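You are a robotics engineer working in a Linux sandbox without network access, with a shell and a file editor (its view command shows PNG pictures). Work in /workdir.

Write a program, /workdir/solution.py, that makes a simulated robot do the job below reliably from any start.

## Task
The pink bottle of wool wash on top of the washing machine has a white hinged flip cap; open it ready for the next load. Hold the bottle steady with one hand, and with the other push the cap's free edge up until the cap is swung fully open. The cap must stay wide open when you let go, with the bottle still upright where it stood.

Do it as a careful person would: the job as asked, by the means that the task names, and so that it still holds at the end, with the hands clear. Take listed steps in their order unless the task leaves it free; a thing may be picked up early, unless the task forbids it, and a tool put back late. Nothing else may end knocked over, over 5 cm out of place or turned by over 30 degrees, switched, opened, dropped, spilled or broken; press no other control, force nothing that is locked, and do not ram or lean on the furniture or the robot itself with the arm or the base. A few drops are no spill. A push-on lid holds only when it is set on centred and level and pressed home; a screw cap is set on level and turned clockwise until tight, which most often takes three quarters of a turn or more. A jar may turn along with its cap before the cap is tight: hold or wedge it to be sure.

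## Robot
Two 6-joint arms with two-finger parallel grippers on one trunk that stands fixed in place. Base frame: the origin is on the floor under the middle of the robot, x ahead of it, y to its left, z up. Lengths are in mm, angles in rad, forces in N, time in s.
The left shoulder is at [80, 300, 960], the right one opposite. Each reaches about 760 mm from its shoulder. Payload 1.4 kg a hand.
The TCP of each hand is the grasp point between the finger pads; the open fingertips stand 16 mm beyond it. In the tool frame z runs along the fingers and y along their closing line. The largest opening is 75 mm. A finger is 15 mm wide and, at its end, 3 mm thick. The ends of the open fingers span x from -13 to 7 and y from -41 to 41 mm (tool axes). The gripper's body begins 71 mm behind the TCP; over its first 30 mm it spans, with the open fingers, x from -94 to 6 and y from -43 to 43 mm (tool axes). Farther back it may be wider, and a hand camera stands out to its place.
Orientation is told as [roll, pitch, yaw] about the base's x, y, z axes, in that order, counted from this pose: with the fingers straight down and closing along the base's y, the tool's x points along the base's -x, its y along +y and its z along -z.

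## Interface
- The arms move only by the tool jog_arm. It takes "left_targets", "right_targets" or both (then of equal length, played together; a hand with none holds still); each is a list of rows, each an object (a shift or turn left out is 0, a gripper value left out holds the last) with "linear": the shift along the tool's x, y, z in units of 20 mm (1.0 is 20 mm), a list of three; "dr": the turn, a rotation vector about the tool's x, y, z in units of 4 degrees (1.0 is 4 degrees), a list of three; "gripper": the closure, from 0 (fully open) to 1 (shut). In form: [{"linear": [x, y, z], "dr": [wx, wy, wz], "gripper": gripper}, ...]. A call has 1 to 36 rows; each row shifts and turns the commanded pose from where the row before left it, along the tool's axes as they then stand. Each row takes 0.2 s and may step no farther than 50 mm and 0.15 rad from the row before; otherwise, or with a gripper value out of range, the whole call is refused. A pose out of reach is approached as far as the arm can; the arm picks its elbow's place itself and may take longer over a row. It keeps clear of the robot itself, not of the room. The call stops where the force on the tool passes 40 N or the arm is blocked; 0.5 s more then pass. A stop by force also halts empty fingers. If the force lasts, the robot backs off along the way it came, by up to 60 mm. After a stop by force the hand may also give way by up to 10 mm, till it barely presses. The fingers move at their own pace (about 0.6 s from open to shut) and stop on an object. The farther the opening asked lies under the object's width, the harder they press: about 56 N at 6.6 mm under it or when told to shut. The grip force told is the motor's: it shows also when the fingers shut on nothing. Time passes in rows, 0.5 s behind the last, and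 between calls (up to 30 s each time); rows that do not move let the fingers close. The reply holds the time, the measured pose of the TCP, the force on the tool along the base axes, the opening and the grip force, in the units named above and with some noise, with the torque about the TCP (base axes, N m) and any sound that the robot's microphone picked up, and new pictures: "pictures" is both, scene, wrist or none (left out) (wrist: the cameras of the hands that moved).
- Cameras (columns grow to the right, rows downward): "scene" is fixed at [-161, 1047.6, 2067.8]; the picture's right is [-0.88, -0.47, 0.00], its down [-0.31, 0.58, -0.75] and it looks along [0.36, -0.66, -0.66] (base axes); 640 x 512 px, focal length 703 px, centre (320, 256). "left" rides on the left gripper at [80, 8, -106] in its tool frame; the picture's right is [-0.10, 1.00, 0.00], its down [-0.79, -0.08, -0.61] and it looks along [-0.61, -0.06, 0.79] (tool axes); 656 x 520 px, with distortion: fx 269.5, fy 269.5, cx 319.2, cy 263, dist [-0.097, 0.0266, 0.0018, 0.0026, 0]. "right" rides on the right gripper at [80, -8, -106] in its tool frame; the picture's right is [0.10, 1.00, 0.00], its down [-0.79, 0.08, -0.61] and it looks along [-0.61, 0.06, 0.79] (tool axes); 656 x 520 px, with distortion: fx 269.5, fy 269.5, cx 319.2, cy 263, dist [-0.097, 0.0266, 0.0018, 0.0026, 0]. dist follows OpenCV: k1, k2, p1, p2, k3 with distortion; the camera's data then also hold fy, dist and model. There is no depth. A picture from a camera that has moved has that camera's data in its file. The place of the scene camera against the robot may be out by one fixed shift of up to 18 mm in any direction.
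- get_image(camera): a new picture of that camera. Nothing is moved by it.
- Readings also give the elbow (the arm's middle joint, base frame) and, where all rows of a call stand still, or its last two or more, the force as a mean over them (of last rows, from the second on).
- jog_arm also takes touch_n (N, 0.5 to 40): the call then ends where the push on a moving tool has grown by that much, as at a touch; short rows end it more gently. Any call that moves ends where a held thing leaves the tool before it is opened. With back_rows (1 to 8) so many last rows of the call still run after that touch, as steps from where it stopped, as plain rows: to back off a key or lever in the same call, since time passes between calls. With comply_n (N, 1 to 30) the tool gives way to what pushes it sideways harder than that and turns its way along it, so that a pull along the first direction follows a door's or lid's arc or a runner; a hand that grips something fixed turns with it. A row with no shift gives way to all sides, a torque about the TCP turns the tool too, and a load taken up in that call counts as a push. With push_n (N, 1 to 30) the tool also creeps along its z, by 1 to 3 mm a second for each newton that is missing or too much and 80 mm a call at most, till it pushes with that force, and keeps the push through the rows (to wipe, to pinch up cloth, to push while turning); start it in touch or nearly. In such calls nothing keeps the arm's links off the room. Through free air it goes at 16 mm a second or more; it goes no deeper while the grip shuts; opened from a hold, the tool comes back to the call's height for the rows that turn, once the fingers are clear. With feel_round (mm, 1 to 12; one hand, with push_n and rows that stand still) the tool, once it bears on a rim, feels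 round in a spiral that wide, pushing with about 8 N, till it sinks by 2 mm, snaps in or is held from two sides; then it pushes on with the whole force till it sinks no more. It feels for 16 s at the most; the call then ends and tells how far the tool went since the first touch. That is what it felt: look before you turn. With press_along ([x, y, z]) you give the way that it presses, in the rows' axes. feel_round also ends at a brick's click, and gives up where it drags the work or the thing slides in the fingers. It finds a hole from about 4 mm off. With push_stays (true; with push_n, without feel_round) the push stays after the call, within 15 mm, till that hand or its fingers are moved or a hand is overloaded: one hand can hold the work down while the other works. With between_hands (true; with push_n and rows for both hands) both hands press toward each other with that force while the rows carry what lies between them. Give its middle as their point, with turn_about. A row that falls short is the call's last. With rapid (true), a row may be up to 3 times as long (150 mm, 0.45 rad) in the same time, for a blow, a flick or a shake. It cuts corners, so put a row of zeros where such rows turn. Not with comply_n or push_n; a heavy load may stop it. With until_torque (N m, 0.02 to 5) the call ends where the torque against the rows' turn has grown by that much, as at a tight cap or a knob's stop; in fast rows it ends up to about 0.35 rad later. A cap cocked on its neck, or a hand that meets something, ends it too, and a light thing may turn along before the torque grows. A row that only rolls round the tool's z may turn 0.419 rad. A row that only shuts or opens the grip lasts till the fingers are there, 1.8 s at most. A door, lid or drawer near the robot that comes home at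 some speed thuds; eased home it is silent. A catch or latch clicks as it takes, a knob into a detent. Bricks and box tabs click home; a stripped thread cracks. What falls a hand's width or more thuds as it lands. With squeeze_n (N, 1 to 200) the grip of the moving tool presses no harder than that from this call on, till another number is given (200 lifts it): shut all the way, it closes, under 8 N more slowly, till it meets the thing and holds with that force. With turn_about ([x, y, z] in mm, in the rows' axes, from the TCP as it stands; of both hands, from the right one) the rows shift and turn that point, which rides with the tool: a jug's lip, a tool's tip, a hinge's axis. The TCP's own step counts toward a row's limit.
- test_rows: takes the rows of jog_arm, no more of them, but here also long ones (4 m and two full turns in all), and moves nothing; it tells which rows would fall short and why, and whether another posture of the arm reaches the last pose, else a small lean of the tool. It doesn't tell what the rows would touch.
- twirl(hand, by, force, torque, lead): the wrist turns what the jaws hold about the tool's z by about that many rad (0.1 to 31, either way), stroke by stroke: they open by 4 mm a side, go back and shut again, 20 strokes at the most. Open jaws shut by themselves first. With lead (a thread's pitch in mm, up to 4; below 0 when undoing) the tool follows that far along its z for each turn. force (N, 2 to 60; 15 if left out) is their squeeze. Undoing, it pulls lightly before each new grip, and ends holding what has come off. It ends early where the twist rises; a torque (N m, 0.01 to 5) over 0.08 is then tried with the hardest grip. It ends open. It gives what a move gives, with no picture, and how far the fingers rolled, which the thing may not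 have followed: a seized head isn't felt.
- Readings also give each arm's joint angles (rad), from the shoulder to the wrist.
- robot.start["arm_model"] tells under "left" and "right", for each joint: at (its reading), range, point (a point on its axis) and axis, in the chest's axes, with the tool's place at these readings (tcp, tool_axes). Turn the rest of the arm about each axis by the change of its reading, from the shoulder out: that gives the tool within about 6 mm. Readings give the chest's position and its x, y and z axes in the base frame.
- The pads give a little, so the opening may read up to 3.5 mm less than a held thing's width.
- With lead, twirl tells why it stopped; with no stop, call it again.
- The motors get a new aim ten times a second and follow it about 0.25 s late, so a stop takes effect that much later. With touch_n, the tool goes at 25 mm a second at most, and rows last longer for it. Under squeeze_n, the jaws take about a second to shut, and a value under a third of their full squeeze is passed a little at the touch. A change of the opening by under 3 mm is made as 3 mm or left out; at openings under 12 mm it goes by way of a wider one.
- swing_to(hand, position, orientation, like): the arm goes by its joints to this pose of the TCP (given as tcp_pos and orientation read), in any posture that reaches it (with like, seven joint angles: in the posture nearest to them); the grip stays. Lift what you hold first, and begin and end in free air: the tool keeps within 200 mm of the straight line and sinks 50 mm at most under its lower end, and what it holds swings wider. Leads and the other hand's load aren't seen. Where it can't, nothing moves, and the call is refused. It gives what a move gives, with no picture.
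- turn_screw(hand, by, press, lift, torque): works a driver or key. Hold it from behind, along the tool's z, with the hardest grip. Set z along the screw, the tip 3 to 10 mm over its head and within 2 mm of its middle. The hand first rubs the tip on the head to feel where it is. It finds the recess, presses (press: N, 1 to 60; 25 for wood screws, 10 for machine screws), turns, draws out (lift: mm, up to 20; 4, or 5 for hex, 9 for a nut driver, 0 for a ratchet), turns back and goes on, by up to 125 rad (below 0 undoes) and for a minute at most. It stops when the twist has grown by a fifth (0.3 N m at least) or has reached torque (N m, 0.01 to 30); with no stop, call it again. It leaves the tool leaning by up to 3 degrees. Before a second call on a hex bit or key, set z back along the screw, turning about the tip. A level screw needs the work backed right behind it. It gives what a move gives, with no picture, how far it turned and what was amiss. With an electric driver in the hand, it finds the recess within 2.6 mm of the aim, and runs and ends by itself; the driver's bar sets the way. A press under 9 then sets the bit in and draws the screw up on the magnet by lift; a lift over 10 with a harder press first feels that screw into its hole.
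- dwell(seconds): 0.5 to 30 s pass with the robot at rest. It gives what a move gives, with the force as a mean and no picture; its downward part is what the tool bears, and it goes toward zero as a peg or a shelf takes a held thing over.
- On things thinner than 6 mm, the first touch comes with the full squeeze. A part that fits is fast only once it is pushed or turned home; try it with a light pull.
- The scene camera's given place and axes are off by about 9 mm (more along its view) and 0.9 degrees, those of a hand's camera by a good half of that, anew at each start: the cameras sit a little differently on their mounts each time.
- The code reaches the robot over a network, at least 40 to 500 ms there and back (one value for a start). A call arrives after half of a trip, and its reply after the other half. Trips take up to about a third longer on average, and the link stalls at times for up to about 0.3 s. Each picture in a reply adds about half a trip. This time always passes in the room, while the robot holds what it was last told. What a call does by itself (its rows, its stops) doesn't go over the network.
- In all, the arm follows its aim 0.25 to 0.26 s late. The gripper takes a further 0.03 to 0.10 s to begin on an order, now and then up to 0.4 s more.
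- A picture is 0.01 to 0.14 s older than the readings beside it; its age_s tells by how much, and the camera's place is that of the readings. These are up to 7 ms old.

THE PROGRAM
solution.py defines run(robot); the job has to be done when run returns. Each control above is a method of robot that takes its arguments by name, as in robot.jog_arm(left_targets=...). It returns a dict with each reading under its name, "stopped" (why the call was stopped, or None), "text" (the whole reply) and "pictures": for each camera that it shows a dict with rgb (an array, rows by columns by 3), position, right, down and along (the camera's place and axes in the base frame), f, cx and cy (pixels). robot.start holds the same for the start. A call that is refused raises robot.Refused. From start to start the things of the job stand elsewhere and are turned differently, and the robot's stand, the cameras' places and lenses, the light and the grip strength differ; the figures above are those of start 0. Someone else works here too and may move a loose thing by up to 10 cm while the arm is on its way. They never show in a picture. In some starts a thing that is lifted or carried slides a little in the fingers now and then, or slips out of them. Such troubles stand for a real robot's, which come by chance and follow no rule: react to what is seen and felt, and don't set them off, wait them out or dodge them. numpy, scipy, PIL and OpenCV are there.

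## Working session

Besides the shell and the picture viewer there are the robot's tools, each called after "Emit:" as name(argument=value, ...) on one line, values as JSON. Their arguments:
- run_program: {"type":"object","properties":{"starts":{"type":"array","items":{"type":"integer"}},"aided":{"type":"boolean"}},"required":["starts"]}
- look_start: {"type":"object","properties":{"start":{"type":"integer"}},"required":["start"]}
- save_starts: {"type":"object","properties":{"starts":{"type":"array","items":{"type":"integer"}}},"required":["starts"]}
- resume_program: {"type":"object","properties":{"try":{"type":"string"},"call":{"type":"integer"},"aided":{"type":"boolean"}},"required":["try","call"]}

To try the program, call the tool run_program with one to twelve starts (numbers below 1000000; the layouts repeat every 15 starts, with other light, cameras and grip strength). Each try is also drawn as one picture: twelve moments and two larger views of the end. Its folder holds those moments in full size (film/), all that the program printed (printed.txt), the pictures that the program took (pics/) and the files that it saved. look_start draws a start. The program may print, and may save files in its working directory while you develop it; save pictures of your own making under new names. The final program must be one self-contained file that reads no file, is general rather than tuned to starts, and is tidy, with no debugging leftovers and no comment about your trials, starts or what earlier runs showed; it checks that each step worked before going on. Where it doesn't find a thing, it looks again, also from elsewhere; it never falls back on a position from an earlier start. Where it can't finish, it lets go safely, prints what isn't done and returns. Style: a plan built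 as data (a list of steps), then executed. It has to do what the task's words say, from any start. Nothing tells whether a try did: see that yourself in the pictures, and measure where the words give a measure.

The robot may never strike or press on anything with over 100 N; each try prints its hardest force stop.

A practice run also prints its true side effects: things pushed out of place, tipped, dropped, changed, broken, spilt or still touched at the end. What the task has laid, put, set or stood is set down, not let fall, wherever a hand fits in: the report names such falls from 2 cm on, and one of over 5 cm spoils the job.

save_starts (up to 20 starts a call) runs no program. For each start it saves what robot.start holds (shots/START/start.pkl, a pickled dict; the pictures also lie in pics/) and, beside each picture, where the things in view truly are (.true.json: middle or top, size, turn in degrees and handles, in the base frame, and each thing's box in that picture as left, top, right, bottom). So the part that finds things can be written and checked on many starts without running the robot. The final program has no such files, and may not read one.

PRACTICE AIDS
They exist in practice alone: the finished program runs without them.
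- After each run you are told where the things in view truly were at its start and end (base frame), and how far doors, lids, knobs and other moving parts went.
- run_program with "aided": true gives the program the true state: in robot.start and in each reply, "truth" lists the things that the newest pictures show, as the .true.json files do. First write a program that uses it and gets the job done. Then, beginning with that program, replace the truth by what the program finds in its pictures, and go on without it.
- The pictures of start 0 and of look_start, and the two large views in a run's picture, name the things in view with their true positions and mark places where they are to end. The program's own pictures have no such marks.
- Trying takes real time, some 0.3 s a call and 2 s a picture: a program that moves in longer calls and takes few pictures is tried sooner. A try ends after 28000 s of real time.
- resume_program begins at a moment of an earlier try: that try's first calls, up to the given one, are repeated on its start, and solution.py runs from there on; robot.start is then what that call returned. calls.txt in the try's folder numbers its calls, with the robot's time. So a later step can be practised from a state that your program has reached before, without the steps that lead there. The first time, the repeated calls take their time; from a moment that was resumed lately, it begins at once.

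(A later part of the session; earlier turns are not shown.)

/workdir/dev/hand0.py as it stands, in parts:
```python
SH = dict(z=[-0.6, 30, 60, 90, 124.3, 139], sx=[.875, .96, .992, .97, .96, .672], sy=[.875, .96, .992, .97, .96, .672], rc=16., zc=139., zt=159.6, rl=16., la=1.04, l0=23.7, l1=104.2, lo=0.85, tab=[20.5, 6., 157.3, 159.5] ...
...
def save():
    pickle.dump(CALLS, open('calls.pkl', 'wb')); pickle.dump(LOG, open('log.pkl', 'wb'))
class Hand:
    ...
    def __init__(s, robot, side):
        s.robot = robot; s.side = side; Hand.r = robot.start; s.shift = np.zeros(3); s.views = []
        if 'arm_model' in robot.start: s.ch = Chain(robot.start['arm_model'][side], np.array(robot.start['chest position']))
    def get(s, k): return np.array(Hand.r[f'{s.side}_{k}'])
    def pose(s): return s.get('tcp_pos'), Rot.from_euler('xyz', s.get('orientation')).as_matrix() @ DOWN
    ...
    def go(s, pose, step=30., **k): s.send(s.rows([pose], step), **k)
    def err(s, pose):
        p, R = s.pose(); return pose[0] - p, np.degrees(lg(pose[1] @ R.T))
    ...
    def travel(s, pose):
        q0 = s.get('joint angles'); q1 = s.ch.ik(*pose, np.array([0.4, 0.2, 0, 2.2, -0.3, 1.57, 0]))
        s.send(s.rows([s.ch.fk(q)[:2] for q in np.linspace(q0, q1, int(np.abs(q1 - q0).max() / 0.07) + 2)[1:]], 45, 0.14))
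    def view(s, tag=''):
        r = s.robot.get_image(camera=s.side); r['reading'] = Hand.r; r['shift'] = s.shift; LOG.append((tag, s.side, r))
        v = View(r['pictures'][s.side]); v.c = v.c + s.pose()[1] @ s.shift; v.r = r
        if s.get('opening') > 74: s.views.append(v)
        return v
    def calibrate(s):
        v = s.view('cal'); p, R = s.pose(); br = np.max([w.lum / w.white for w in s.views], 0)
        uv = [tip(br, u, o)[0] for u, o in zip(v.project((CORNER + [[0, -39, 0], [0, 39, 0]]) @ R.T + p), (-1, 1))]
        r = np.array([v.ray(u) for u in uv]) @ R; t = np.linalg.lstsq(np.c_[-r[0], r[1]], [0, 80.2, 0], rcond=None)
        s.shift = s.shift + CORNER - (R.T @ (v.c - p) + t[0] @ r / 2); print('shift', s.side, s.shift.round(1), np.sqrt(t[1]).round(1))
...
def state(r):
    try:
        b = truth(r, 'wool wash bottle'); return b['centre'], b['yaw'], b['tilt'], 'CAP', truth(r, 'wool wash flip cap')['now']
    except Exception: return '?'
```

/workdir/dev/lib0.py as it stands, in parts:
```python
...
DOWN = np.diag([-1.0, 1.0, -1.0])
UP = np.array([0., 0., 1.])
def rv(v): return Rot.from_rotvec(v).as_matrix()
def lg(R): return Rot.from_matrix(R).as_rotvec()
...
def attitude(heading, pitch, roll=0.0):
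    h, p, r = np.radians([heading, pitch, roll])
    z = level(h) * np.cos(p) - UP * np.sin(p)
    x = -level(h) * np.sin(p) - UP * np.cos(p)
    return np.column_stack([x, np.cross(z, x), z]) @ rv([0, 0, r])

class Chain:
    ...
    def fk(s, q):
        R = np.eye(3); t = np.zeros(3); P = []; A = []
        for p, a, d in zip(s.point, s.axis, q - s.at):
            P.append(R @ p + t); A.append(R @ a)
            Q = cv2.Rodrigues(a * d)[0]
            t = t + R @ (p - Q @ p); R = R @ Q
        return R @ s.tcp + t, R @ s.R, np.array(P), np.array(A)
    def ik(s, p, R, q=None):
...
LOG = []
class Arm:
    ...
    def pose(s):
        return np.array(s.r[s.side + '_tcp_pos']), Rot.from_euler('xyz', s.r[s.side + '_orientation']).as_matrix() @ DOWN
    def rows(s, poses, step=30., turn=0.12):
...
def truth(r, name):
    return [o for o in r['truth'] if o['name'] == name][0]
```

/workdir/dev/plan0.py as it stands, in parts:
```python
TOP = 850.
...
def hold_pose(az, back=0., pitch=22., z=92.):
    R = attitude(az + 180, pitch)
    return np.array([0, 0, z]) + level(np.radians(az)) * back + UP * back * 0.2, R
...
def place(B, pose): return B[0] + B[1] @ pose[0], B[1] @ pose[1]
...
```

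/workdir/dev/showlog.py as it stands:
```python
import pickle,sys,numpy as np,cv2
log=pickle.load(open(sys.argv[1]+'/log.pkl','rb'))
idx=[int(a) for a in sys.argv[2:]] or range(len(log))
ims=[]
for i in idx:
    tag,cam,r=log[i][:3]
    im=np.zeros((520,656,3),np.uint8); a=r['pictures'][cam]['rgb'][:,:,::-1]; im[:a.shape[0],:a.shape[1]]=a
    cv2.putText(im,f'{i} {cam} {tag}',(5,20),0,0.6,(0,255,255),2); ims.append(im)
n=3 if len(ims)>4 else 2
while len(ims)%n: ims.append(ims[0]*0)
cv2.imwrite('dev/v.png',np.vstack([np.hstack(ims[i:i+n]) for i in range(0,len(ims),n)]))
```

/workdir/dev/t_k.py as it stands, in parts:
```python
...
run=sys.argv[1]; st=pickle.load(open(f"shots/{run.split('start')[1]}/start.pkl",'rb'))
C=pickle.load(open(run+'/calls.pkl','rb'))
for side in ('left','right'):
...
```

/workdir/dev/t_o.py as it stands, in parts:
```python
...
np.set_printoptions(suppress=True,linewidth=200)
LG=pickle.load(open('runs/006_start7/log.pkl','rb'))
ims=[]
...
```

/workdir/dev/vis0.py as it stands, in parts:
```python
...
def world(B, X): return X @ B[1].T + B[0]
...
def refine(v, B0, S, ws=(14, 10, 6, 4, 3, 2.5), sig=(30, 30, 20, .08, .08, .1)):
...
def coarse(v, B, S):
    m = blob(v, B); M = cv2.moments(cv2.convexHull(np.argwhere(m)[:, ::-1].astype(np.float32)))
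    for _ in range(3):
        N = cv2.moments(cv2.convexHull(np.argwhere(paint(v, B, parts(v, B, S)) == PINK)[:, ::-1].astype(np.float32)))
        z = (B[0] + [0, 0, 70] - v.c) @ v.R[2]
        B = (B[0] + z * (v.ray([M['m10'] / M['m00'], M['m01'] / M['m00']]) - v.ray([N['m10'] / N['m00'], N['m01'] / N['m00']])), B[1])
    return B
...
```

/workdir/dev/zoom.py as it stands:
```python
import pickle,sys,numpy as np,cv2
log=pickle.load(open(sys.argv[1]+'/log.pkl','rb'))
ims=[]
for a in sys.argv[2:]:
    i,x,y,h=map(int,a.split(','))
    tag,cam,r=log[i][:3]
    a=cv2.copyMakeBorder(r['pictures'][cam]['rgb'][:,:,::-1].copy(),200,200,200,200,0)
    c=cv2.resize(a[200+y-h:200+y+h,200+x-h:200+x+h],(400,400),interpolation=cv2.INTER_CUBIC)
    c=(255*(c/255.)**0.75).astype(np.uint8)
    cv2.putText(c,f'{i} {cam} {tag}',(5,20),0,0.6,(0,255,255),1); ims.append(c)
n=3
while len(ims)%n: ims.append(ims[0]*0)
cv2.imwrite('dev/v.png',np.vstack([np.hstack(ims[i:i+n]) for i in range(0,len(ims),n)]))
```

```bash
cd /workdir && cat > dev/hand1.py <<'EOF'
KJ = np.array([80, 80, 1e9, 80, 20, 10, 10.])
class Hand1(Hand):
    def __init__(s, robot, side):
        Hand.__init__(s, robot, side); s.aim = s.pose()
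    def send(s, rows, tag='', **k):
        p, R = s.aim
        for row in rows:
            p = p + R @ np.array(row.get('linear', [0, 0, 0])) * 20; R = R @ rv(np.radians(np.array(row.get('dr', [0, 0, 0])) * 4))
        s.aim = p, R
        Hand.send(s, rows, tag, **k)
    def rows(s, poses, step=30., turn=0.12):
        rows = []; p, R = s.aim
        for p1, R1 in poses:
            w = lg(R.T @ R1); n = int(max(1, np.ceil(np.linalg.norm(p1 - p) / step), np.ceil(np.linalg.norm(w) / turn)))
            d = (p1 - p) / n
            for i in range(n):
                rows.append({'linear': (R.T @ d / 20).tolist(), 'dr': (np.degrees(w / n) / 4).tolist()})
                R = R @ rv(w / n)
            p = p1
        return rows
    def nudge(s, target, at=np.zeros(3), step=30., **k):
        p, R = s.pose(); s.go((s.aim[0] + target - p - R @ at, s.aim[1]), step, **k)
    def settle(s, pose, step=30., tol=0.8, n=6, at=np.zeros(3)):
        s.go((pose[0] + s.aim[0] - s.pose()[0], pose[1]), step); t = pose[0] + pose[1] @ at
        for i in range(n):
            p, R = s.pose(); e = t - p - R @ at
            if np.linalg.norm(e) < tol: break
            s.nudge(t, at)
        print(' settle', s.side, i + 1, e.round(1), s.err(pose)[1].round(1))
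    def bear(s, F, at, ref=None, free=np.zeros((3, 3)), gain=0.7, still=3, tag='bear'):
        q = s.get('joint angles'); p, R, P, A = s.ch.fk(q); t = p + R @ at
        Jv = np.cross(A, t - P); dq = Jv @ F / 1000 / KJ
        if ref is not None:
            pm, Rm = s.pose()
            dq = dq + gain * np.linalg.pinv(np.c_[Jv, A].T) @ np.r_[free @ (ref[0] + ref[1] @ at - pm - Rm @ at), lg(ref[1] @ Rm.T)]
        qc = s.ch.ik(*s.aim, q); a = s.ch.fk(qc); b = s.ch.fk(qc + dq)
        s.send(s.rows([(s.aim[0] + b[0] - a[0], b[1] @ a[1].T @ s.aim[1])]) + [{}] * still, tag=tag)
    def spring(s, at):
        q = s.get('joint angles'); p, R, P, A = s.ch.fk(q); t = p + R @ at
        tau = KJ * (s.ch.ik(*s.aim, q) - q); w = 1 / np.array([.8, 1.4, 1, .9, .2, .1, .1])
        return np.linalg.lstsq(np.cross(A, t - P) / 1000 * w[:, None], tau * w, rcond=None)[0]
EOF
cat > dev/e6.py <<'EOF'
def run(robot):
    try: job(robot)
    finally: save()
def job(robot):
    np.set_printoptions(suppress=True)
    L, R = Hand1(robot, 'left'), Hand1(robot, 'right')
    t = truth(robot.start, 'wool wash bottle'); B = (np.r_[t['centre'][:2], TOP], rv(UP * np.radians(t['yaw'] - 90)))
    H, O, az, beta, s, pitch = R, L, 90, 15, 1, 0
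    hp = lambda back: hold_pose(az, back, 20, 90)
    for h, g in ((L, 1), (R, -1)):
        h.go((np.array([290, g * 250, 1000.]), DOWN))
        h.travel((np.array([330, g * 170, 1060.]), attitude(-g * 20, 75)))
        h.calibrate()
    p, Rr = place(B, hp(70)); H.travel((p + UP * 25, Rr))
    BH = H.sight(B, 'pre', True)
    H.settle(place(BH, hp(55)), tol=1.5); BH = H.sight(BH, 'pre2')
    H.settle(place(BH, hp(0)), 12)
    H.send([{'gripper': 1.0}, {}, {}], squeeze_n=30)
    print('grip', H.get('opening'), H.get('gripper_force'), H.get('ft_force')); href = H.pose()
    def press(f):
        H.bear(-UP * f, np.zeros(3), href, np.diag([1., 1, 0]), 0.5); print('press', H.err(href)[0].round(1), H.err(href)[1].round(1), H.get('mean force'), H.spring(np.zeros(3)).round(1))
    press(3); press(3)
    RO = attitude(-s * beta + 180, pitch, -90 * s); PAD = np.array([2., -38.6 * np.sign(RO[2, 1]), 16])
    op = lambda t: (np.array(t, float) - RO @ PAD, RO)
    def sight(B, tag, far=False):
        v = O.view(tag); N, x, q, nm, res = refine(v, coarse(v, B, SH) if far else B, SH); v.r['B'] = N; p, R = O.pose()
        print(tag, (N[1].T @ (p + R @ PAD - N[0])).round(1), 'dB', x[:3].round(1), len(q), state(v.r))
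        return N
    O.travel(place(B, op([60, 0, 155]))); BO = sight(B, 'pre', True)
    O.settle(place(BO, op([40, 0, 149])), 12, at=PAD); BO = sight(BO, 'near')
    to = lambda t: O.nudge(world(BO, np.array(t, float)), PAD)
    for x in (36, 32, 28, 24, 21): to([x, 0, 149])
    BO = sight(BO, 'near')
    for t in ([19, 0, 150], [17, 0, 151], [15.5, 0, 152], [15, 0, 154], [16, 0, 156], [16, 0, 158]):
        to(t); BO = sight(BO, 'in')
    ref = O.pose(); y = BO[1][:, 1]
    for i in range(14):
        O.bear(1.2 * (UP - 0.15 * BO[1][:, 0]), PAD, ref, np.outer(y, y), 0.5)
        print((O.get('mean force') @ BO[1]).round(1), (O.spring(PAD) @ BO[1]).round(1), O.err(ref)[1].round(1), H.get('mean force'), [l for l in Hand.r['text'].split('\n') if 'sound' in l or 'click' in l]); BO = sight(BO, 'up')
        if O.pose()[0][2] > ref[0][2] + 15: break
        if i > 1 and i % 2: press(2.4)
    H.view('end')
EOF
cat dev/lib0.py dev/plan0.py dev/vis0.py dev/hand0.py dev/hand1.py dev/e6.py > solution.py
```

```text
(no output)
```

Emit:
run_program(starts=[9], aided=true)

```text
start 9: the program ran to its end; ended at 61 s after 55 calls; force stops 0; side effects: wool wash is still touched; picture: runs/010_start9/film.png
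truly, at the start (base frame, mm): wool wash bottle middle [585.0, -73.0, 927.0], turned -116.0 degrees; wool wash flip cap middle [585.0, -73.0, 1007.0], turned to -0.0 degrees (shut 0.0, open 130.0); detergent tablet middle [480.0, -320.0, 858.0], turned 80.0 degrees; washing machine start button middle [394.0, -345.0, 760.0], slid to -0.0 (shut 0.0, open 2.0); washing machine power button middle [394.0, -240.0, 760.0], slid to -0.0 (shut 0.0, open 2.0); tumble dryer start button middle [374.0, 295.0, 760.0], slid to -0.0 (shut 0.0, open 2.0); detergent tablet middle [560.0, -310.0, 858.0], turned 105.0 degrees; tumble dryer power button middle [374.0, 400.0, 760.0], slid to -0.0 (shut 0.0, open 2.0); washing machine program dial middle [386.0, -85.0, 776.0], turned to 0.0 degrees (shut 0.0, open 315.0); laundry token middle [670.0, -320.0, 852.0], turned 120.0 degrees; tumble dryer program dial middle [366.0, 555.0, 776.0], turned to 0.0 degrees (shut 0.0, open 315.0); washing machine soap drawer middle [477.0, 96.0, 770.0], slid to 0.0 (shut 0.0, open 200.0); token tin lid middle [798.0, -300.0, 888.0], turned to -0.0 degrees (shut 0.0, open 100.0); token tin middle [800.0, -300.0, 867.0], turned -95.0 degrees; laundry basket middle [630.0, 550.0, 985.0], turned -90.0 degrees
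truly, at the end (base frame, mm): wool wash bottle middle [586.0, -73.0, 927.0], turned -116.0 degrees; wool wash flip cap middle [586.0, -73.0, 1007.0], turned to -0.0 degrees (shut 0.0, open 130.0); detergent tablet middle [560.0, -310.0, 858.0], turned 105.0 degrees; washing machine soap drawer middle [477.0, 96.0, 770.0], slid to 0.0 (shut 0.0, open 200.0); laundry token middle [670.0, -320.0, 852.0], turned 120.0 degrees; detergent tablet middle [480.0, -320.0, 858.0], turned 80.0 degrees; wool dryer ball middle [870.0, 45.0, 882.0], turned 90.0 degrees; token tin lid middle [798.0, -300.0, 888.0], turned to -0.0 degrees (shut 0.0, open 100.0); wool dryer ball middle [870.0, 130.0, 882.0], turned 90.0 degrees; washer water valve middle [913.0, -250.0, 1122.0], turned to 90.0 degrees (shut 0.0, open 90.0)
truly, parts that move: wool wash flip cap turns from 0 (shut) to 130 (open) degrees: -0 at the start, -0 to -0 on the way, -0 at the end; washing machine start button slides from 0 (shut) to 2 (open) mm: -0 at the start, -0 to -0 on the way, -0 at the end; washing machine power button slides from 0 (shut) to 2 (open) mm: -0 at the start, -0 to -0 on the way, -0 at the end; tumble dryer start button slides from 0 (shut) to 2 (open) mm: -0 at the start, -0 to -0 on the way, -0 at the end; tumble dryer power button slides from 0 (shut) to 2 (open) mm: -0 at the start, -0 to -0 on the way, -0 at the end; washing machine program dial turns from 0 (shut) to 315 (open) degrees: 0 at the start, 0 to 0 on the way, 0 at the end; tumble dryer program dial turns from 0 (shut) to 315 (open) degrees: 0 at the start, 0 to 0 on the way, 0 at the end; washing machine soap drawer slides from 0 (shut) to 200 (open) mm: 0 at the start, 0 to 0 on the way, 0 at the end
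shift left [ 4.9 -4.3 -1.6] [0.1]
shift right [8.1 0.6 4.8] [1.]
12.7 right pre tip [ -1.1  50.6 119.2] dB [-0.4 -3.2 -0.6] [ 2.5  0.8 -1.6] 243 0.24 ([585.0, -73.0, 927.0], -116.0, 0, 'CAP', -0.0)
 settle right 2 [ 0.8 -1.1  0.5] [-0.2  0.6 -0.2]
15.2 right pre2 tip [-0.7 42.5 89.4] dB [-1.4  2.2 -0.2] [-0.3  0.2  0.5] 263 0.26 ([585.0, -73.0, 927.0], -116.0, 0, 'CAP', -0.0)
 settle right 6 [-0.2 -0.6 -0.3] [-0.1  0.5 -0.1]
grip 44.3 28.4 [ 0.4 -0.9  1.5]
press [-0.3  0.   1. ] [-0.2  0.   0.2] [ 2.5  -0.54  4.72] [ 0.   0.2 -3.7]
press [-0.6  0.1  2.3] [-0.2 -0.   0.4] [-3.28 -1.11  6.16] [-0.4 -0.1 -6.9]
pre [ 63.4  -1.9 164.1] dB [ 0.5 -0.5  7.6] 217 ([586.0, -73.0, 927.0], -116.0, 0, 'CAP', -0.0)
 settle left 6 [0.8 0.8 3.8] [-0.7 -0.7 -0.2]
near [ 40.4   3.3 142.7] dB [2.6 3.3 1.5] 203 ([586.0, -73.0, 927.0], -116.0, 0, 'CAP', -0.0)
near [ 20.5  -1.2 150.8] dB [-0.8 -1.4 -0.2] 203 ([586.0, -73.0, 927.0], -116.0, 0, 'CAP', -0.0)
in [ 19.7  -0.2 149.9] dB [-0.1 -0.7 -0. ] 206 ([586.0, -73.0, 927.0], -116.0, 0, 'CAP', -0.0)
in [ 15.4  -2.2 152.5] dB [-1.6 -0.2  0.7] 211 ([586.0, -73.0, 927.0], -116.0, 0, 'CAP', -0.0)
in [ 15.1  -1.9 152.2] dB [-0.2 -1.2 -0.2] 214 ([586.0, -73.0, 927.0], -116.0, 0, 'CAP', -0.0)
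in [ 16.2   0.5 151.2] dB [ 0.6  0.2 -0.1] 184 ([586.0, -73.0, 927.0], -116.0, 0, 'CAP', -0.0)
in [ 13.5   0.2 151.8] dB [-1.1  0.2  1.1] 186 ([586.0, -73.0, 927.0], -116.0, 0, 'CAP', -0.0)
in [ 16.6   0.9 147.6] dB [ 1.4 -0.2  0.1] 191 ([586.0, -73.0, 927.0], -116.0, 0, 'CAP', -0.0)
[-1.1 -0.3 -2.4] [ 0.3 -0.1  0.6] [ 0.9  0.6 -0.1] [-1.96 -0.87  5.97] []
up [ 15.9   0.3 156.5] dB [ 0.2  0.2 -0.6] 189 ([586.0, -73.0, 927.0], -116.0, 0, 'CAP', -0.0)
[ 0.3 -0.2 -3.7] [-0.4  0.1  1. ] [ 1.1  0.8 -0.1] [-2.04 -0.55  5.98] []
up [ 14.3   0.7 161.3] dB [-1.6  0.4  0.8] 170 ([586.0, -73.0, 927.0], -116.0, 0, 'CAP', -0.0)
[ 0.  -0.1 -2.7] [-0.2  0.1  0.7] [ 2.   2.9 -0.2] [-2.15 -0.8   6.03] []
up [ 14.    1.4 185.6] dB [-1.  -0.9 -0.6] 129 ([586.0, -73.0, 927.0], -116.0, 0, 'CAP', -0.0)
```

```bash
cd /workdir && python dev/showlog.py runs/010_start9 7 13 14 15; python dev/t_k.py runs/010_start9 | grep left | cut -c1-130
```

```text
left       [ 0.8 -0.7  3.6] [-0.1 -0.4  0.3] [0.  0.1 0. ] [ 0.2 -0.3 -0.7  0.4  0.2  0.5] [-0.17  0.52  1.51  0.7   0.18 -0.11]
left       [ 0.7 -1.1 -0.4] [-0.  -0.2  0.2] [-0. -0.  0.] [ 0.4  0.3 -0.2 -0.   0.4 -0. ] [-0.07 -0.11 -0.18 -0.09  0.06  0.05]
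left       [-0.9 -0.7 -7.9] [0.  0.4 0.3] [-0.  -0.   0.1] [ 0.   0.8  0.5 -0.9 -0.2  0.5] [-0.22 -1.23 -1.31 -0.52  0.16  0.07]
left       [ 1.8 -0.5 -3.3] [ 0.1 -0.3 -0.6] [0.  0.1 0. ] [-0.1  0.7 -0.5  0.  -0.3  0.7] [-0.12 -1.32  0.3  -0.36 -0.31  0.02]
left       [ 1.5 -0.1 -2.6] [-0.3 -0.3 -0. ] [-0.  0. -0.] [-0.2  0.5 -0.4  0.3 -0.4  0.6] [ 0.93 -0.59  0.19 -0.18 -0.4  -0.02]
left       [ 1.4  0.5 -1.7] [-0.2 -0.1  0.2] [-0.  0. -0.] [-0.2  0.3 -0.3  0.4 -0.4  0.6] [ 0.59 -0.34  0.38 -0.1  -0.35 -0.08]
left       [ 1.2  1.  -0. ] [0.2 0.4 0.3] [-0.1  0.   0.1] [-0.2  0.1 -0.2  0.3 -0.3  0.7] [ 0.59  0.16  0.62  0.07 -0.26 -0.08]
left       [1.2 1.3 2.9] [0.3 0.3 0.1] [-0.1  0.1  0. ] [-0.3 -0.1 -0.3  0.3 -0.5  0.7] [ 0.91 -0.17  0.21 -0.07 -0.31 -0.04]
left       [1.5 1.9 6.6] [-0.  -0.3 -0.3] [0.1 0.  0. ] [-0.3 -0.4 -0.4  0.3 -0.4  0.3] [-0.01  2.12  0.75  0.65  0.24 -0.25]
left       [ 0.9  2.2 11.1] [-0.1 -0.5  0.3] [ 0.  -0.  -0.1] [-0.4 -0.9 -0.4  0.3 -0.5  0.3] [-0.06  1.58  1.26  0.61  0.01 -0.16
left       [0.8 1.3 9.8] [ 0.7  0.3 -0.4] [0.  0.1 0. ] [-0.3 -0.7 -0.6  0.4 -0.6  0.4] [ 0.36  1.23  1.3   0.49 -0.17 -0.2 ]
left       [1.2 0.2 0.8] [-0.1 -0.6  0. ] [ 0.   0.1 -0.1] [-0.2  0.2 -0.5  0.3 -0.5  0.3] [ 0.69 -0.73  0.21 -0.19 -0.38 -0.02]
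left       [ 1.9 -0.5 -1.6] [ 0.  -0.2  1. ] [-0.  -0.1 -0.1] [-0.2  0.8 -0.5 -0.6 -0.5  0.3] [ 0.36 -1.53  0.07 -0.36 -0.5   0.02
left       [ 2.4 -0.5 -1.2] [0.1 0.2 0.3] [ 0. -0.  0.] [-0.1  0.8 -0.6 -0.5 -0.3  0.3] [ 0.36 -1.12  0.97 -0.13 -0.65 -0.  ]
left       [ 2.3 -0.3 -2.6] [ 0.   0.2 -0.2] [-0. -0.  0.] [-0.2  0.8 -0.6 -0.1 -0.4  0.3] [ 0.57 -1.71  0.57 -0.42 -0.72 -0.04]
left       [ 2.7 -0.2 -2.5] [-0.1 -0.5  0.1] [ 0. -0.  0.] [-0.2  0.7 -0.7  0.1 -0.3  0.3] [ 0.67 -1.48  0.44 -0.38 -0.69 -0.02]
left       [ 2.7 -1.3 -4.4] [ 0.2 -0.2 -0.3] [ 0.  0. -0.] [-0.1  0.9 -0.9  0.5 -0.3  0.3] [ 0.22 -0.08  0.86  0.05 -0.37 -0.11]
left       [ 1.2 -1.6 -4.4] [-0.1 -0.1  0.1] [ 0.  0. -0.] [ 0.1  0.7 -0.4  0.3 -0.   0.3] [ 0.49 -0.62  0.32 -0.15 -0.45 -0.  ]
left       [ 1.6 -1.7 -1.7] [ 0.2  0.1 -0.1] [ 0.  -0.1  0. ] [ 0.1  0.6 -0.6  0.2  0.   0.3] [ 0.19 -0.63  0.42 -0.15 -0.37 -0.03
left       [ 1.2 -0.6  1.5] [ 0.   0.2 -0.1] [ 0. -0.  0.] [-0.   0.  -0.6  0.7 -0.1  0.3] [ 0.13  0.27  1.04  0.22 -0.32 -0.1 ]
left       [-0.3  0.7 11.3] [ 0.2  0.1 -0. ] [ 0.  -0.   0.1] [-0.  -1.  -0.3  0.3  0.   0.3] [ 0.38  1.67  0.96  0.53 -0.01 -0.17
left bear  [-0.6  0.3 15.4] [0.6 0.5 0.4] [-0.  -0.1  0.1] [ 0.  -1.1 -0.4 -0.1  0.1  0.1] [ 0.47  0.92  0.66  0.35 -0.13 -0.12]
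left bear  [-0.5 -0.1 22.1] [ 0.1 -0.3  0.9] [-0.  -0.1  0.1] [ 0.1 -1.3 -0.9 -0.4  0.2  0.1] [-0.03  1.66  1.23  0.65  0.   -0.14
left bear  [-0.5  0.2 11. ] [ 0.5  0.1 -0.2] [-0. -0.  0.] [ 0.  -0.6 -0.4 -0.5  0.1  0.2] [ 0.44  1.07  0.8   0.4  -0.1  -0.1 ]
```

View /workdir/dev/v.png

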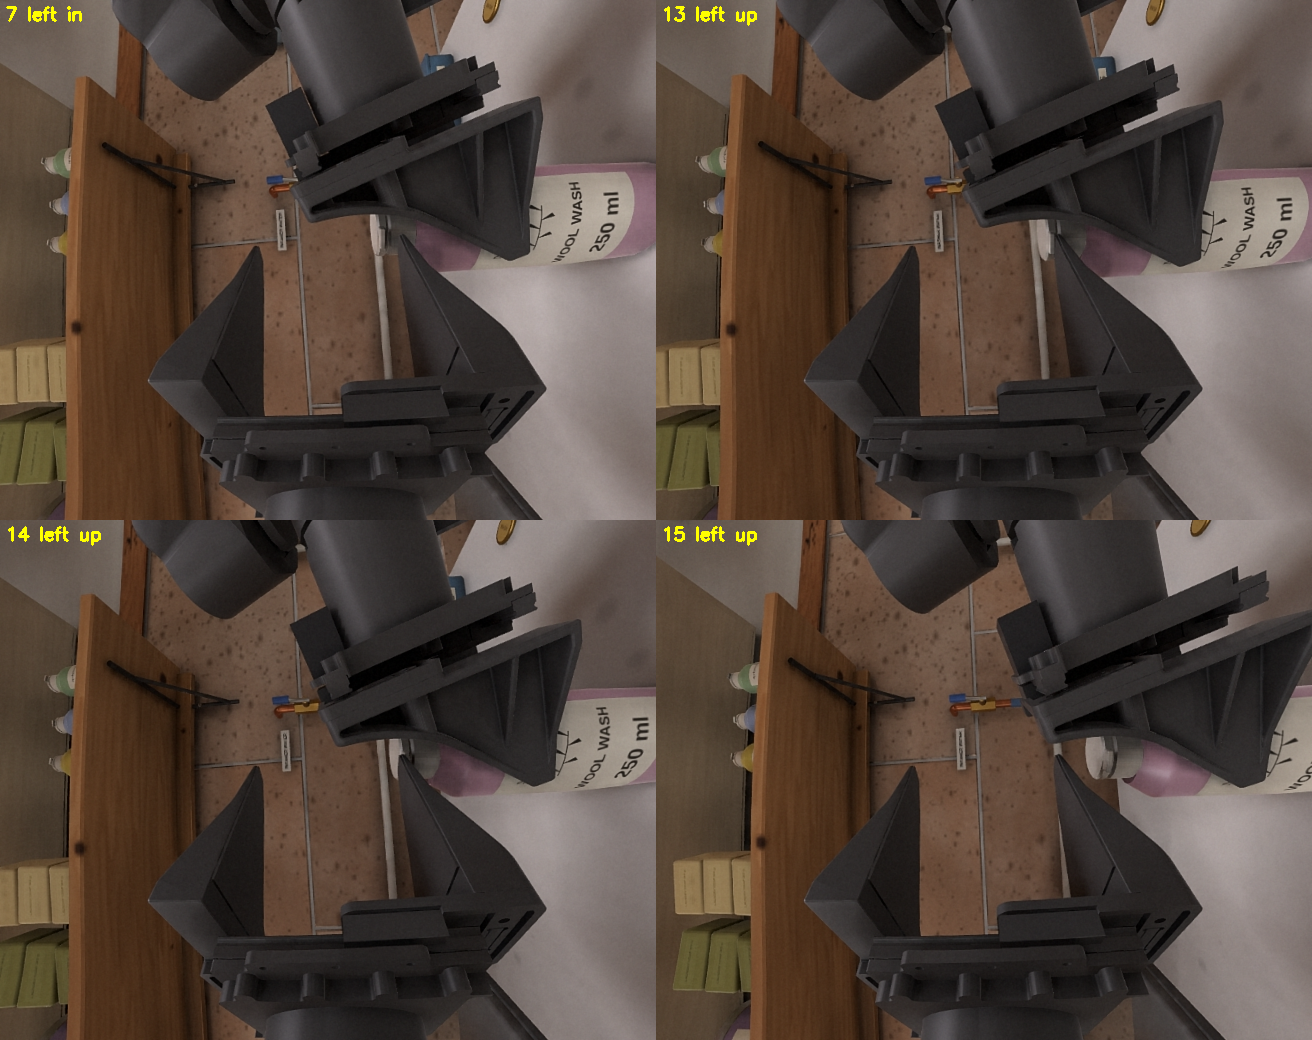

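```bash
cd /workdir && cat > dev/mkstate.py <<'EOF'
# prints literals with the hands' state after call N of a run
import sys,re
exec(open('dev/lib0.py').read())
run,N=sys.argv[1],int(sys.argv[2]); st=pickle.load(open(f"shots/{int(run.split('start')[1])}/start.pkl",'rb'))
C=pickle.load(open(run+'/calls.pkl','rb')); G=pickle.load(open(run+'/log.pkl','rb'))
lines=[l.split() for l in open(run+'/calls.txt') if l[0].isdigit() and int(l.split()[0])<=N]
nj=sum(l[3]=='jog_arm' for l in lines); ni=sum(l[3]=='get_image' for l in lines)
S={'model':st['arm_model'],'chest':st['chest position'],'r':{k:v for k,v in C[nj-1][4].items() if k not in('pictures','truth','text')}}
for side in ('left','right'):
    p,R=np.array(st[side+'_tcp_pos']),Rot.from_euler('xyz',st[side+'_orientation']).as_matrix()@DOWN
    for s,tag,rows,k,r in C[:nj]:
        if s!=side: continue
        for row in rows:
            p=p+R@np.array(row.get('linear',[0,0,0]))*20; R=R@rv(np.radians(np.array(row.get('dr',[0,0,0]))*4))
    g=[r for t,s,r in G[:ni] if s==side]; B=[r['B'] for r in g if 'B' in r]
    S[side]=dict(aim=(p.tolist(),R.tolist()),shift=g[-1]['shift'].tolist(),B=[b.tolist() for b in B[-1]] if B else None)
print('STATE =',repr(S))
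print('''def restore(robot):
    out = []
    for side in ('left', 'right'):
        h = Hand1.__new__(Hand1); h.robot = robot; h.side = side; h.views = []; d = STATE[side]
        h.shift = np.array(d['shift']); h.aim = tuple(map(np.array, d['aim'])); h.ch = Chain(STATE['model'][side], np.array(STATE['chest']))
        h.B = tuple(map(np.array, d['B'])) if d['B'] else None; out.append(h)
    Hand.r = STATE['r']
    return out
''')
EOF
sed -n 26,42p runs/010_start9/calls.txt
cat > dev/e7.py <<'EOF'
def run(robot):
    try: job(robot)
    finally: save()
def job(robot):
    np.set_printoptions(suppress=True)
    O, H = restore(robot); BO = O.B; href = H.pose()
    def press(f):
        H.bear(-UP * f, np.zeros(3), href, np.diag([1., 1, 0]), 0.5); print('press', H.err(href)[0].round(1), H.err(href)[1].round(1), H.get('mean force'), H.spring(np.zeros(3)).round(1))
    PAD = np.array([2., -38.6 * np.sign(O.pose()[1][2, 1]), 16])
    def show(tag, pic=True):
        p, R = O.pose(); st = state(O.view(tag).r) if pic else ''
        print(tag, (BO[1].T @ (p + R @ PAD - BO[0])).round(1), (O.get('ft_force') @ BO[1]).round(1), (O.spring(PAD) @ BO[1]).round(1), ((H.pose()[0] - href[0]) @ BO[1]).round(1), *st, [l for l in Hand.r['text'].split('\n') if 'sound' in l or 'click' in l] or '')
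    to = lambda t: O.nudge(world(BO, np.array(t, float)), PAD)
    for x in range(18, 0, -2):
        to([x, 0, 149]); show('in', False)
        if (H.pose()[0] - href[0]) @ BO[1][:, 0] < -1.0: break
    show('touch')
    ref = O.pose(); y = BO[1][:, 1]
    O.go((O.aim[0] + UP * 10, O.aim[1])); show('take up')
    for i in range(14):
        O.bear(1.0 * (UP - 0.15 * BO[1][:, 0]), PAD, ref, np.outer(y, y), 0.5); show('up')
        if O.pose()[0][2] > ref[0][2] + 15: break
        if i > 3 and i % 2: press(2.0)
EOF
python dev/mkstate.py runs/010_start9 36 > dev/st.py; cat dev/lib0.py dev/plan0.py dev/vis0.py dev/hand0.py dev/hand1.py dev/st.py dev/e7.py > solution.py
```

```text
26 39.1 s jog_arm
27 40.0 s jog_arm
28 40.9 s jog_arm
29 41.8 s jog_arm
30 42.0 s get_image
31 43.1 s jog_arm
32 44.0 s jog_arm
33 44.9 s jog_arm
34 45.8 s jog_arm
35 46.7 s jog_arm
36 46.9 s get_image
37 48.0 s jog_arm
38 48.2 s get_image
39 49.3 s jog_arm
40 49.5 s get_image
41 50.5 s jog_arm
42 50.7 s get_image
```

Emit:
resume_program(try="010_start9", call=36, aided=true)

```text
start 9: the program ran to its end; ended at 63 s after 19 calls; force stops 0; side effects: wool wash is still touched; picture: runs/011_start9/film.png
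truly, at the start (base frame, mm): wool wash bottle middle [585.0, -73.0, 927.0], turned -116.0 degrees; wool wash flip cap middle [585.0, -73.0, 1007.0], turned to -0.0 degrees (shut 0.0, open 130.0); detergent tablet middle [480.0, -320.0, 858.0], turned 80.0 degrees; washing machine start button middle [394.0, -345.0, 760.0], slid to -0.0 (shut 0.0, open 2.0); washing machine power button middle [394.0, -240.0, 760.0], slid to -0.0 (shut 0.0, open 2.0); tumble dryer start button middle [374.0, 295.0, 760.0], slid to -0.0 (shut 0.0, open 2.0); detergent tablet middle [560.0, -310.0, 858.0], turned 105.0 degrees; tumble dryer power button middle [374.0, 400.0, 760.0], slid to -0.0 (shut 0.0, open 2.0); washing machine program dial middle [386.0, -85.0, 776.0], turned to 0.0 degrees (shut 0.0, open 315.0); laundry token middle [670.0, -320.0, 852.0], turned 120.0 degrees; tumble dryer program dial middle [366.0, 555.0, 776.0], turned to 0.0 degrees (shut 0.0, open 315.0); washing machine soap drawer middle [477.0, 96.0, 770.0], slid to 0.0 (shut 0.0, open 200.0); token tin lid middle [798.0, -300.0, 888.0], turned to -0.0 degrees (shut 0.0, open 100.0); token tin middle [800.0, -300.0, 867.0], turned -95.0 degrees; laundry basket middle [630.0, 550.0, 985.0], turned -90.0 degrees
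truly, at the end (base frame, mm): wool wash bottle middle [589.0, -76.0, 927.0], turned -118.0 degrees; wool wash flip cap middle [589.0, -76.0, 1007.0], turned to -0.0 degrees (shut 0.0, open 130.0); detergent tablet middle [560.0, -310.0, 858.0], turned 105.0 degrees; washing machine soap drawer middle [477.0, 96.0, 770.0], slid to 0.0 (shut 0.0, open 200.0); laundry token middle [670.0, -320.0, 852.0], turned 120.0 degrees; detergent tablet middle [480.0, -320.0, 858.0], turned 80.0 degrees; token tin lid middle [798.0, -300.0, 888.0], turned to -0.0 degrees (shut 0.0, open 100.0); wool dryer ball middle [870.0, 45.0, 882.0], turned 90.0 degrees; token tin middle [800.0, -300.0, 867.0], turned -95.0 degrees; wool dryer ball middle [870.0, 130.0, 882.0], turned 90.0 degrees; washer water valve middle [913.0, -250.0, 1122.0], turned to 90.0 degrees (shut 0.0, open 90.0)
truly, parts that move: wool wash flip cap turns from 0 (shut) to 130 (open) degrees: -0 at the start, -0 to -0 on the way, -0 at the end; washing machine start button slides from 0 (shut) to 2 (open) mm: -0 at the start, -0 to -0 on the way, -0 at the end; washing machine power button slides from 0 (shut) to 2 (open) mm: -0 at the start, -0 to -0 on the way, -0 at the end; tumble dryer start button slides from 0 (shut) to 2 (open) mm: -0 at the start, -0 to -0 on the way, -0 at the end; tumble dryer power button slides from 0 (shut) to 2 (open) mm: -0 at the start, -0 to -0 on the way, -0 at the end; washing machine program dial turns from 0 (shut) to 315 (open) degrees: 0 at the start, 0 to 0 on the way, 0 at the end; tumble dryer program dial turns from 0 (shut) to 315 (open) degrees: 0 at the start, 0 to 0 on the way, 0 at the end; washing machine soap drawer slides from 0 (shut) to 200 (open) mm: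 0 at the start, 0 to 0 on the way, 0 at the end
in [ 18.5  -0.2 148.8] [ 4.8 -0.1  0.8] [-0.7  0.6  0.1] [ 0.2  0.1 -0. ] 
in [ 15.   -0.2 151.3] [5.7 0.1 1.2] [-0.5  0.5 -0.1] [ 0.2  0.1 -0. ] 
in [ 14.6  -0.1 148.7] [6.4 0.4 0.5] [-0.8  0.7 -0.1] [ 0.   0.1 -0. ] 
in [ 13.2   0.2 148.9] [ 7.2 -0.4  1.1] [-1.9  1.1 -0.2] [-1.1  0.6 -0.1] 
touch [ 13.2   0.2 148.9] [ 7.2 -0.4  1.1] [-1.9  1.1 -0.2] [-1.1  0.6 -0.1] [587.0, -74.0, 927.0] -117.0 0 CAP -0.0 
take up [ 12.4   0.4 149.6] [ 2.4 -0.2 -1.1] [-1.2  0.6 -0.5] [-1.7  0.8 -0.1] [587.0, -75.0, 927.0] -117.0 0 CAP -0.0 
up [ 12.1   0.2 149.9] [ 4.2 -1.  -2. ] [-1.3  0.5  1.1] [-1.9  0.8 -0.1] [587.0, -75.0, 927.0] -117.0 0 CAP -0.0 
up [ 12.1   0.8 150.4] [ 3.8  0.1 -1.6] [-1.3  0.5  2.5] [-1.9  0.8 -0.1] [587.0, -75.0, 927.0] -117.0 0 CAP -0.0 
up [ 11.9  -0.1 151.2] [ 2.8 -0.2 -3.2] [-1.3  0.3  3.7] [-1.9  0.8 -0. ] [587.0, -75.0, 927.0] -117.0 0 CAP -0.0 
up [ 11.5   0.3 152.7] [ 3.3  0.5 -4. ] [-1.4  0.3  4.9] [-2.3  1.   0. ] [588.0, -75.0, 927.0] -117.0 0 CAP -0.0 
up [ 10.4   1.  159.3] [ 2.8 -0.6 -3.4] [-1.2  0.1  4.8] [-3.3  1.2  0. ] [589.0, -76.0, 927.0] -118.0 0 CAP 0.0 
up [  6.4   1.7 194.9] [-2.7 -0.8 -1.7] [ 0.3 -0.5  1.9] [-3.7  1.3  0. ] [589.0, -76.0, 927.0] -118.0 0 CAP -0.0
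```

```bash
cd /workdir && python dev/zoom.py runs/011_start9 0,398,240,35 3,398,240,35 4,398,240,35 5,398,240,35 6,398,240,35 7,440,240,70
```

```text
(no output)
```

View /workdir/dev/v.png

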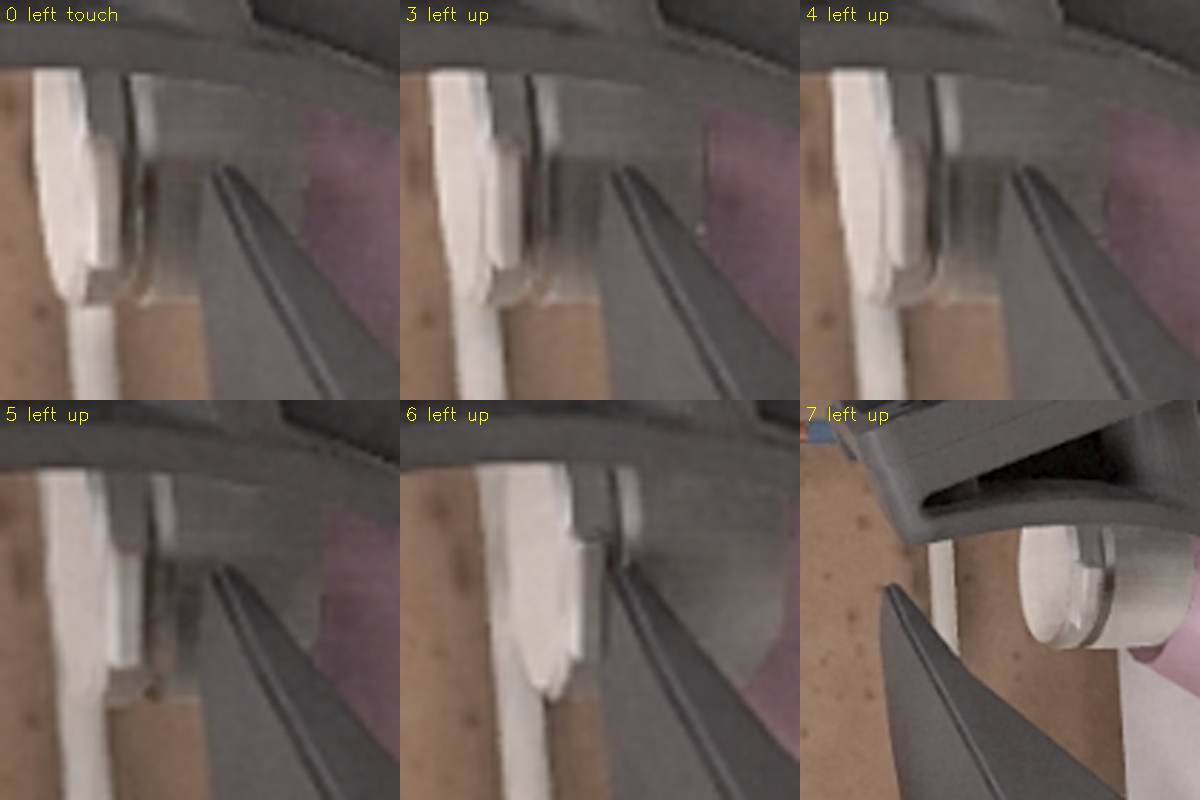

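```bash
cd /workdir && cat > dev/e8.py <<'EOF'
def run(robot):
    try: job(robot)
    finally: save()
def job(robot):
    np.set_printoptions(suppress=True)
    L, R = Hand1(robot, 'left'), Hand1(robot, 'right')
    t = truth(robot.start, 'wool wash bottle'); B = (np.r_[t['centre'][:2], TOP], rv(UP * np.radians(t['yaw'] - 90)))
    H, O, beta, s, pitch = R, L, 0, 1, 0
    for h, g in ((L, 1), (R, -1)):
        h.go((np.array([290, g * 250, 1000.]), DOWN))
        h.travel((np.array([330, g * 170, 1060.]), attitude(-g * 20, 75)))
        h.calibrate()
    RH = attitude(-80, 0, 90); RH = RH if RH[0, 0] > 0 else attitude(-80, 0, -90)
    vp = lambda y: (np.array([16, y, 157.]) - RH @ [80, -8, -106], RH)
    H.travel(place(B, vp(190))); BH = H.sight(B, 'pre', True)
    H.settle(place(BH, vp(70)), tol=2); H.view('side')
    RO = attitude(-s * beta + 180, pitch, -90 * s); PAD = np.array([2., -38.6 * np.sign(RO[2, 1]), 16])
    op = lambda t: (np.array(t, float) - RO @ PAD, RO)
    def sight(B, tag, far=False):
        v = O.view(tag); N, x, q, nm, res = refine(v, coarse(v, B, SH) if far else B, SH); v.r['B'] = N; p, R = O.pose()
        print(tag, (N[1].T @ (p + R @ PAD - N[0])).round(1), 'dB', x[:3].round(1), len(q), state(v.r))
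        return N
    O.travel(place(B, op([60, 0, 155]))); BO = sight(B, 'pre', True)
    O.settle(place(BO, op([40, 0, 160])), 12, at=PAD); BO = sight(BO, 'near')
    to = lambda t: O.nudge(world(BO, np.array(t, float)), PAD)
    def show(tag):
        p, R = O.pose(); st = state(H.view(tag).r)
        print(len(LOG) - 1, tag, (BO[1].T @ (p + R @ PAD - BO[0])).round(1), (O.get('ft_force') @ BO[1]).round(1), *st)
    for x in (36, 32, 29, 26): to([x, 0, 160])
    BO = sight(BO, 'near')
    for x in (24, 22, 20, 18, 16, 14):
        to([x, 0, 160]); show('in')
EOF
cat dev/lib0.py dev/plan0.py dev/vis0.py dev/hand0.py dev/hand1.py dev/e8.py > solution.py
```

```text
(no output)
```

Emit:
run_program(starts=[9], aided=true)

```text
start 9: the program ran to its end; ended at 51 s after 43 calls; force stops 0; side effects: wool wash tipped; wool wash was pushed out of place; picture: runs/012_start9/film.png
truly, at the start (base frame, mm): wool wash bottle middle [585.0, -73.0, 927.0], turned -116.0 degrees; wool wash flip cap middle [585.0, -73.0, 1007.0], turned to -0.0 degrees (shut 0.0, open 130.0); detergent tablet middle [480.0, -320.0, 858.0], turned 80.0 degrees; washing machine start button middle [394.0, -345.0, 760.0], slid to -0.0 (shut 0.0, open 2.0); washing machine power button middle [394.0, -240.0, 760.0], slid to -0.0 (shut 0.0, open 2.0); tumble dryer start button middle [374.0, 295.0, 760.0], slid to -0.0 (shut 0.0, open 2.0); detergent tablet middle [560.0, -310.0, 858.0], turned 105.0 degrees; tumble dryer power button middle [374.0, 400.0, 760.0], slid to -0.0 (shut 0.0, open 2.0); washing machine program dial middle [386.0, -85.0, 776.0], turned to 0.0 degrees (shut 0.0, open 315.0); laundry token middle [670.0, -320.0, 852.0], turned 120.0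 degrees; tumble dryer program dial middle [366.0, 555.0, 776.0], turned to 0.0 degrees (shut 0.0, open 315.0); washing machine soap drawer middle [477.0, 96.0, 770.0], slid to 0.0 (shut 0.0, open 200.0); token tin lid middle [798.0, -300.0, 888.0], turned to -0.0 degrees (shut 0.0, open 100.0); token tin middle [800.0, -300.0, 867.0], turned -95.0 degrees; laundry basket middle [630.0, 550.0, 985.0], turned -90.0 degrees
truly, at the end (base frame, mm): wool wash bottle middle [691.0, -123.0, 872.0], turned -110.0 degrees; wool wash flip cap middle [766.0, -151.0, 871.0], turned to 0.0 degrees (shut 0.0, open 130.0); laundry token middle [670.0, -320.0, 852.0], turned 120.0 degrees; token tin lid middle [798.0, -300.0, 888.0], turned to -0.0 degrees (shut 0.0, open 100.0); token tin middle [800.0, -300.0, 867.0], turned -95.0 degrees; wool dryer ball middle [870.0, 45.0, 882.0], turned 90.0 degrees; washer water valve middle [913.0, -250.0, 1122.0], turned to 90.0 degrees (shut 0.0, open 90.0); washing machine program dial middle [386.0, -85.0, 776.0], turned to 0.0 degrees (shut 0.0, open 315.0); wool dryer ball middle [870.0, 130.0, 882.0], turned 90.0 degrees; washing machine soap drawer middle [477.0, 96.0, 770.0], slid to 0.0 (shut 0.0, open 200.0)
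truly, parts that move: wool wash flip cap turns from 0 (shut) to 130 (open) degrees: -0 at the start, -0 to -0 on the way, 0 at the end; washing machine start button slides from 0 (shut) to 2 (open) mm: -0 at the start, -0 to -0 on the way, -0 at the end; washing machine power button slides from 0 (shut) to 2 (open) mm: -0 at the start, -0 to -0 on the way, -0 at the end; tumble dryer start button slides from 0 (shut) to 2 (open) mm: -0 at the start, -0 to -0 on the way, -0 at the end; tumble dryer power button slides from 0 (shut) to 2 (open) mm: -0 at the start, -0 to -0 on the way, -0 at the end; washing machine program dial turns from 0 (shut) to 315 (open) degrees: 0 at the start, 0 to 0 on the way, 0 at the end; tumble dryer program dial turns from 0 (shut) to 315 (open) degrees: 0 at the start, 0 to 0 on the way, 0 at the end; washing machine soap drawer slides from 0 (shut) to 200 (open) mm: 0 at the start, 0 to 0 on the way, 0 at the end
shift left [ 5.4 -4.9 -1.2] [0.1]
shift right [7.7 0.8 5.1] [1.1]
15.1 right pre tip [ 51.8  27.6 183.7] dB [3.5 1.3 6.9] [-0.2  9.8  4. ] 27 0.15 ([691.0, -123.0, 872.0], -110.0, 91, 'CAP', 0.0)
 settle right 6 [ 40.2  22.7 -16.9] [-0.1  4.5  1.5]
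pre [122.7 -37.3 190. ] dB [ 53.9 -13.5 -17.8] 75 ([691.0, -123.0, 872.0], -110.0, 91, 'CAP', 0.0)
 settle left 6 [-0.3  0.1  1.6] [ 0.2 -0.2  0.1]
near [-14.8 -39.7  87.7] dB [-77.9 -16.8  40.8] 139 ([691.0, -123.0, 872.0], -110.0, 91, 'CAP', 0.0)
near [ 20.8 -27.9 133. ] dB [-28.8 -21.4  15.1] 80 ([691.0, -123.0, 872.0], -110.0, 91, 'CAP', 0.0)
7 in [ 24.6  -2.2 162. ] [ 4.  -1.5 -0.4] [691.0, -123.0, 872.0] -110.0 91 CAP 0.0
8 in [ 22.    0.  159.1] [ 8.2 -4.   1.5] [691.0, -123.0, 872.0] -110.0 91 CAP 0.0
9 in [ 20.1   0.5 160.5] [ 5.2 -2.1  0.2] [691.0, -123.0, 872.0] -110.0 91 CAP 0.0
10 in [ 18.2   0.4 160.3] [ 4.3 -1.9  0.1] [691.0, -123.0, 872.0] -110.0 91 CAP 0.0
11 in [ 16.3   0.8 160.1] [ 3.5 -2.1  0.1] [691.0, -123.0, 872.0] -110.0 91 CAP 0.0
12 in [ 14.1   0.6 160.1] [ 6.8 -3.   0.4] [691.0, -123.0, 872.0] -110.0 91 CAP 0.0
```

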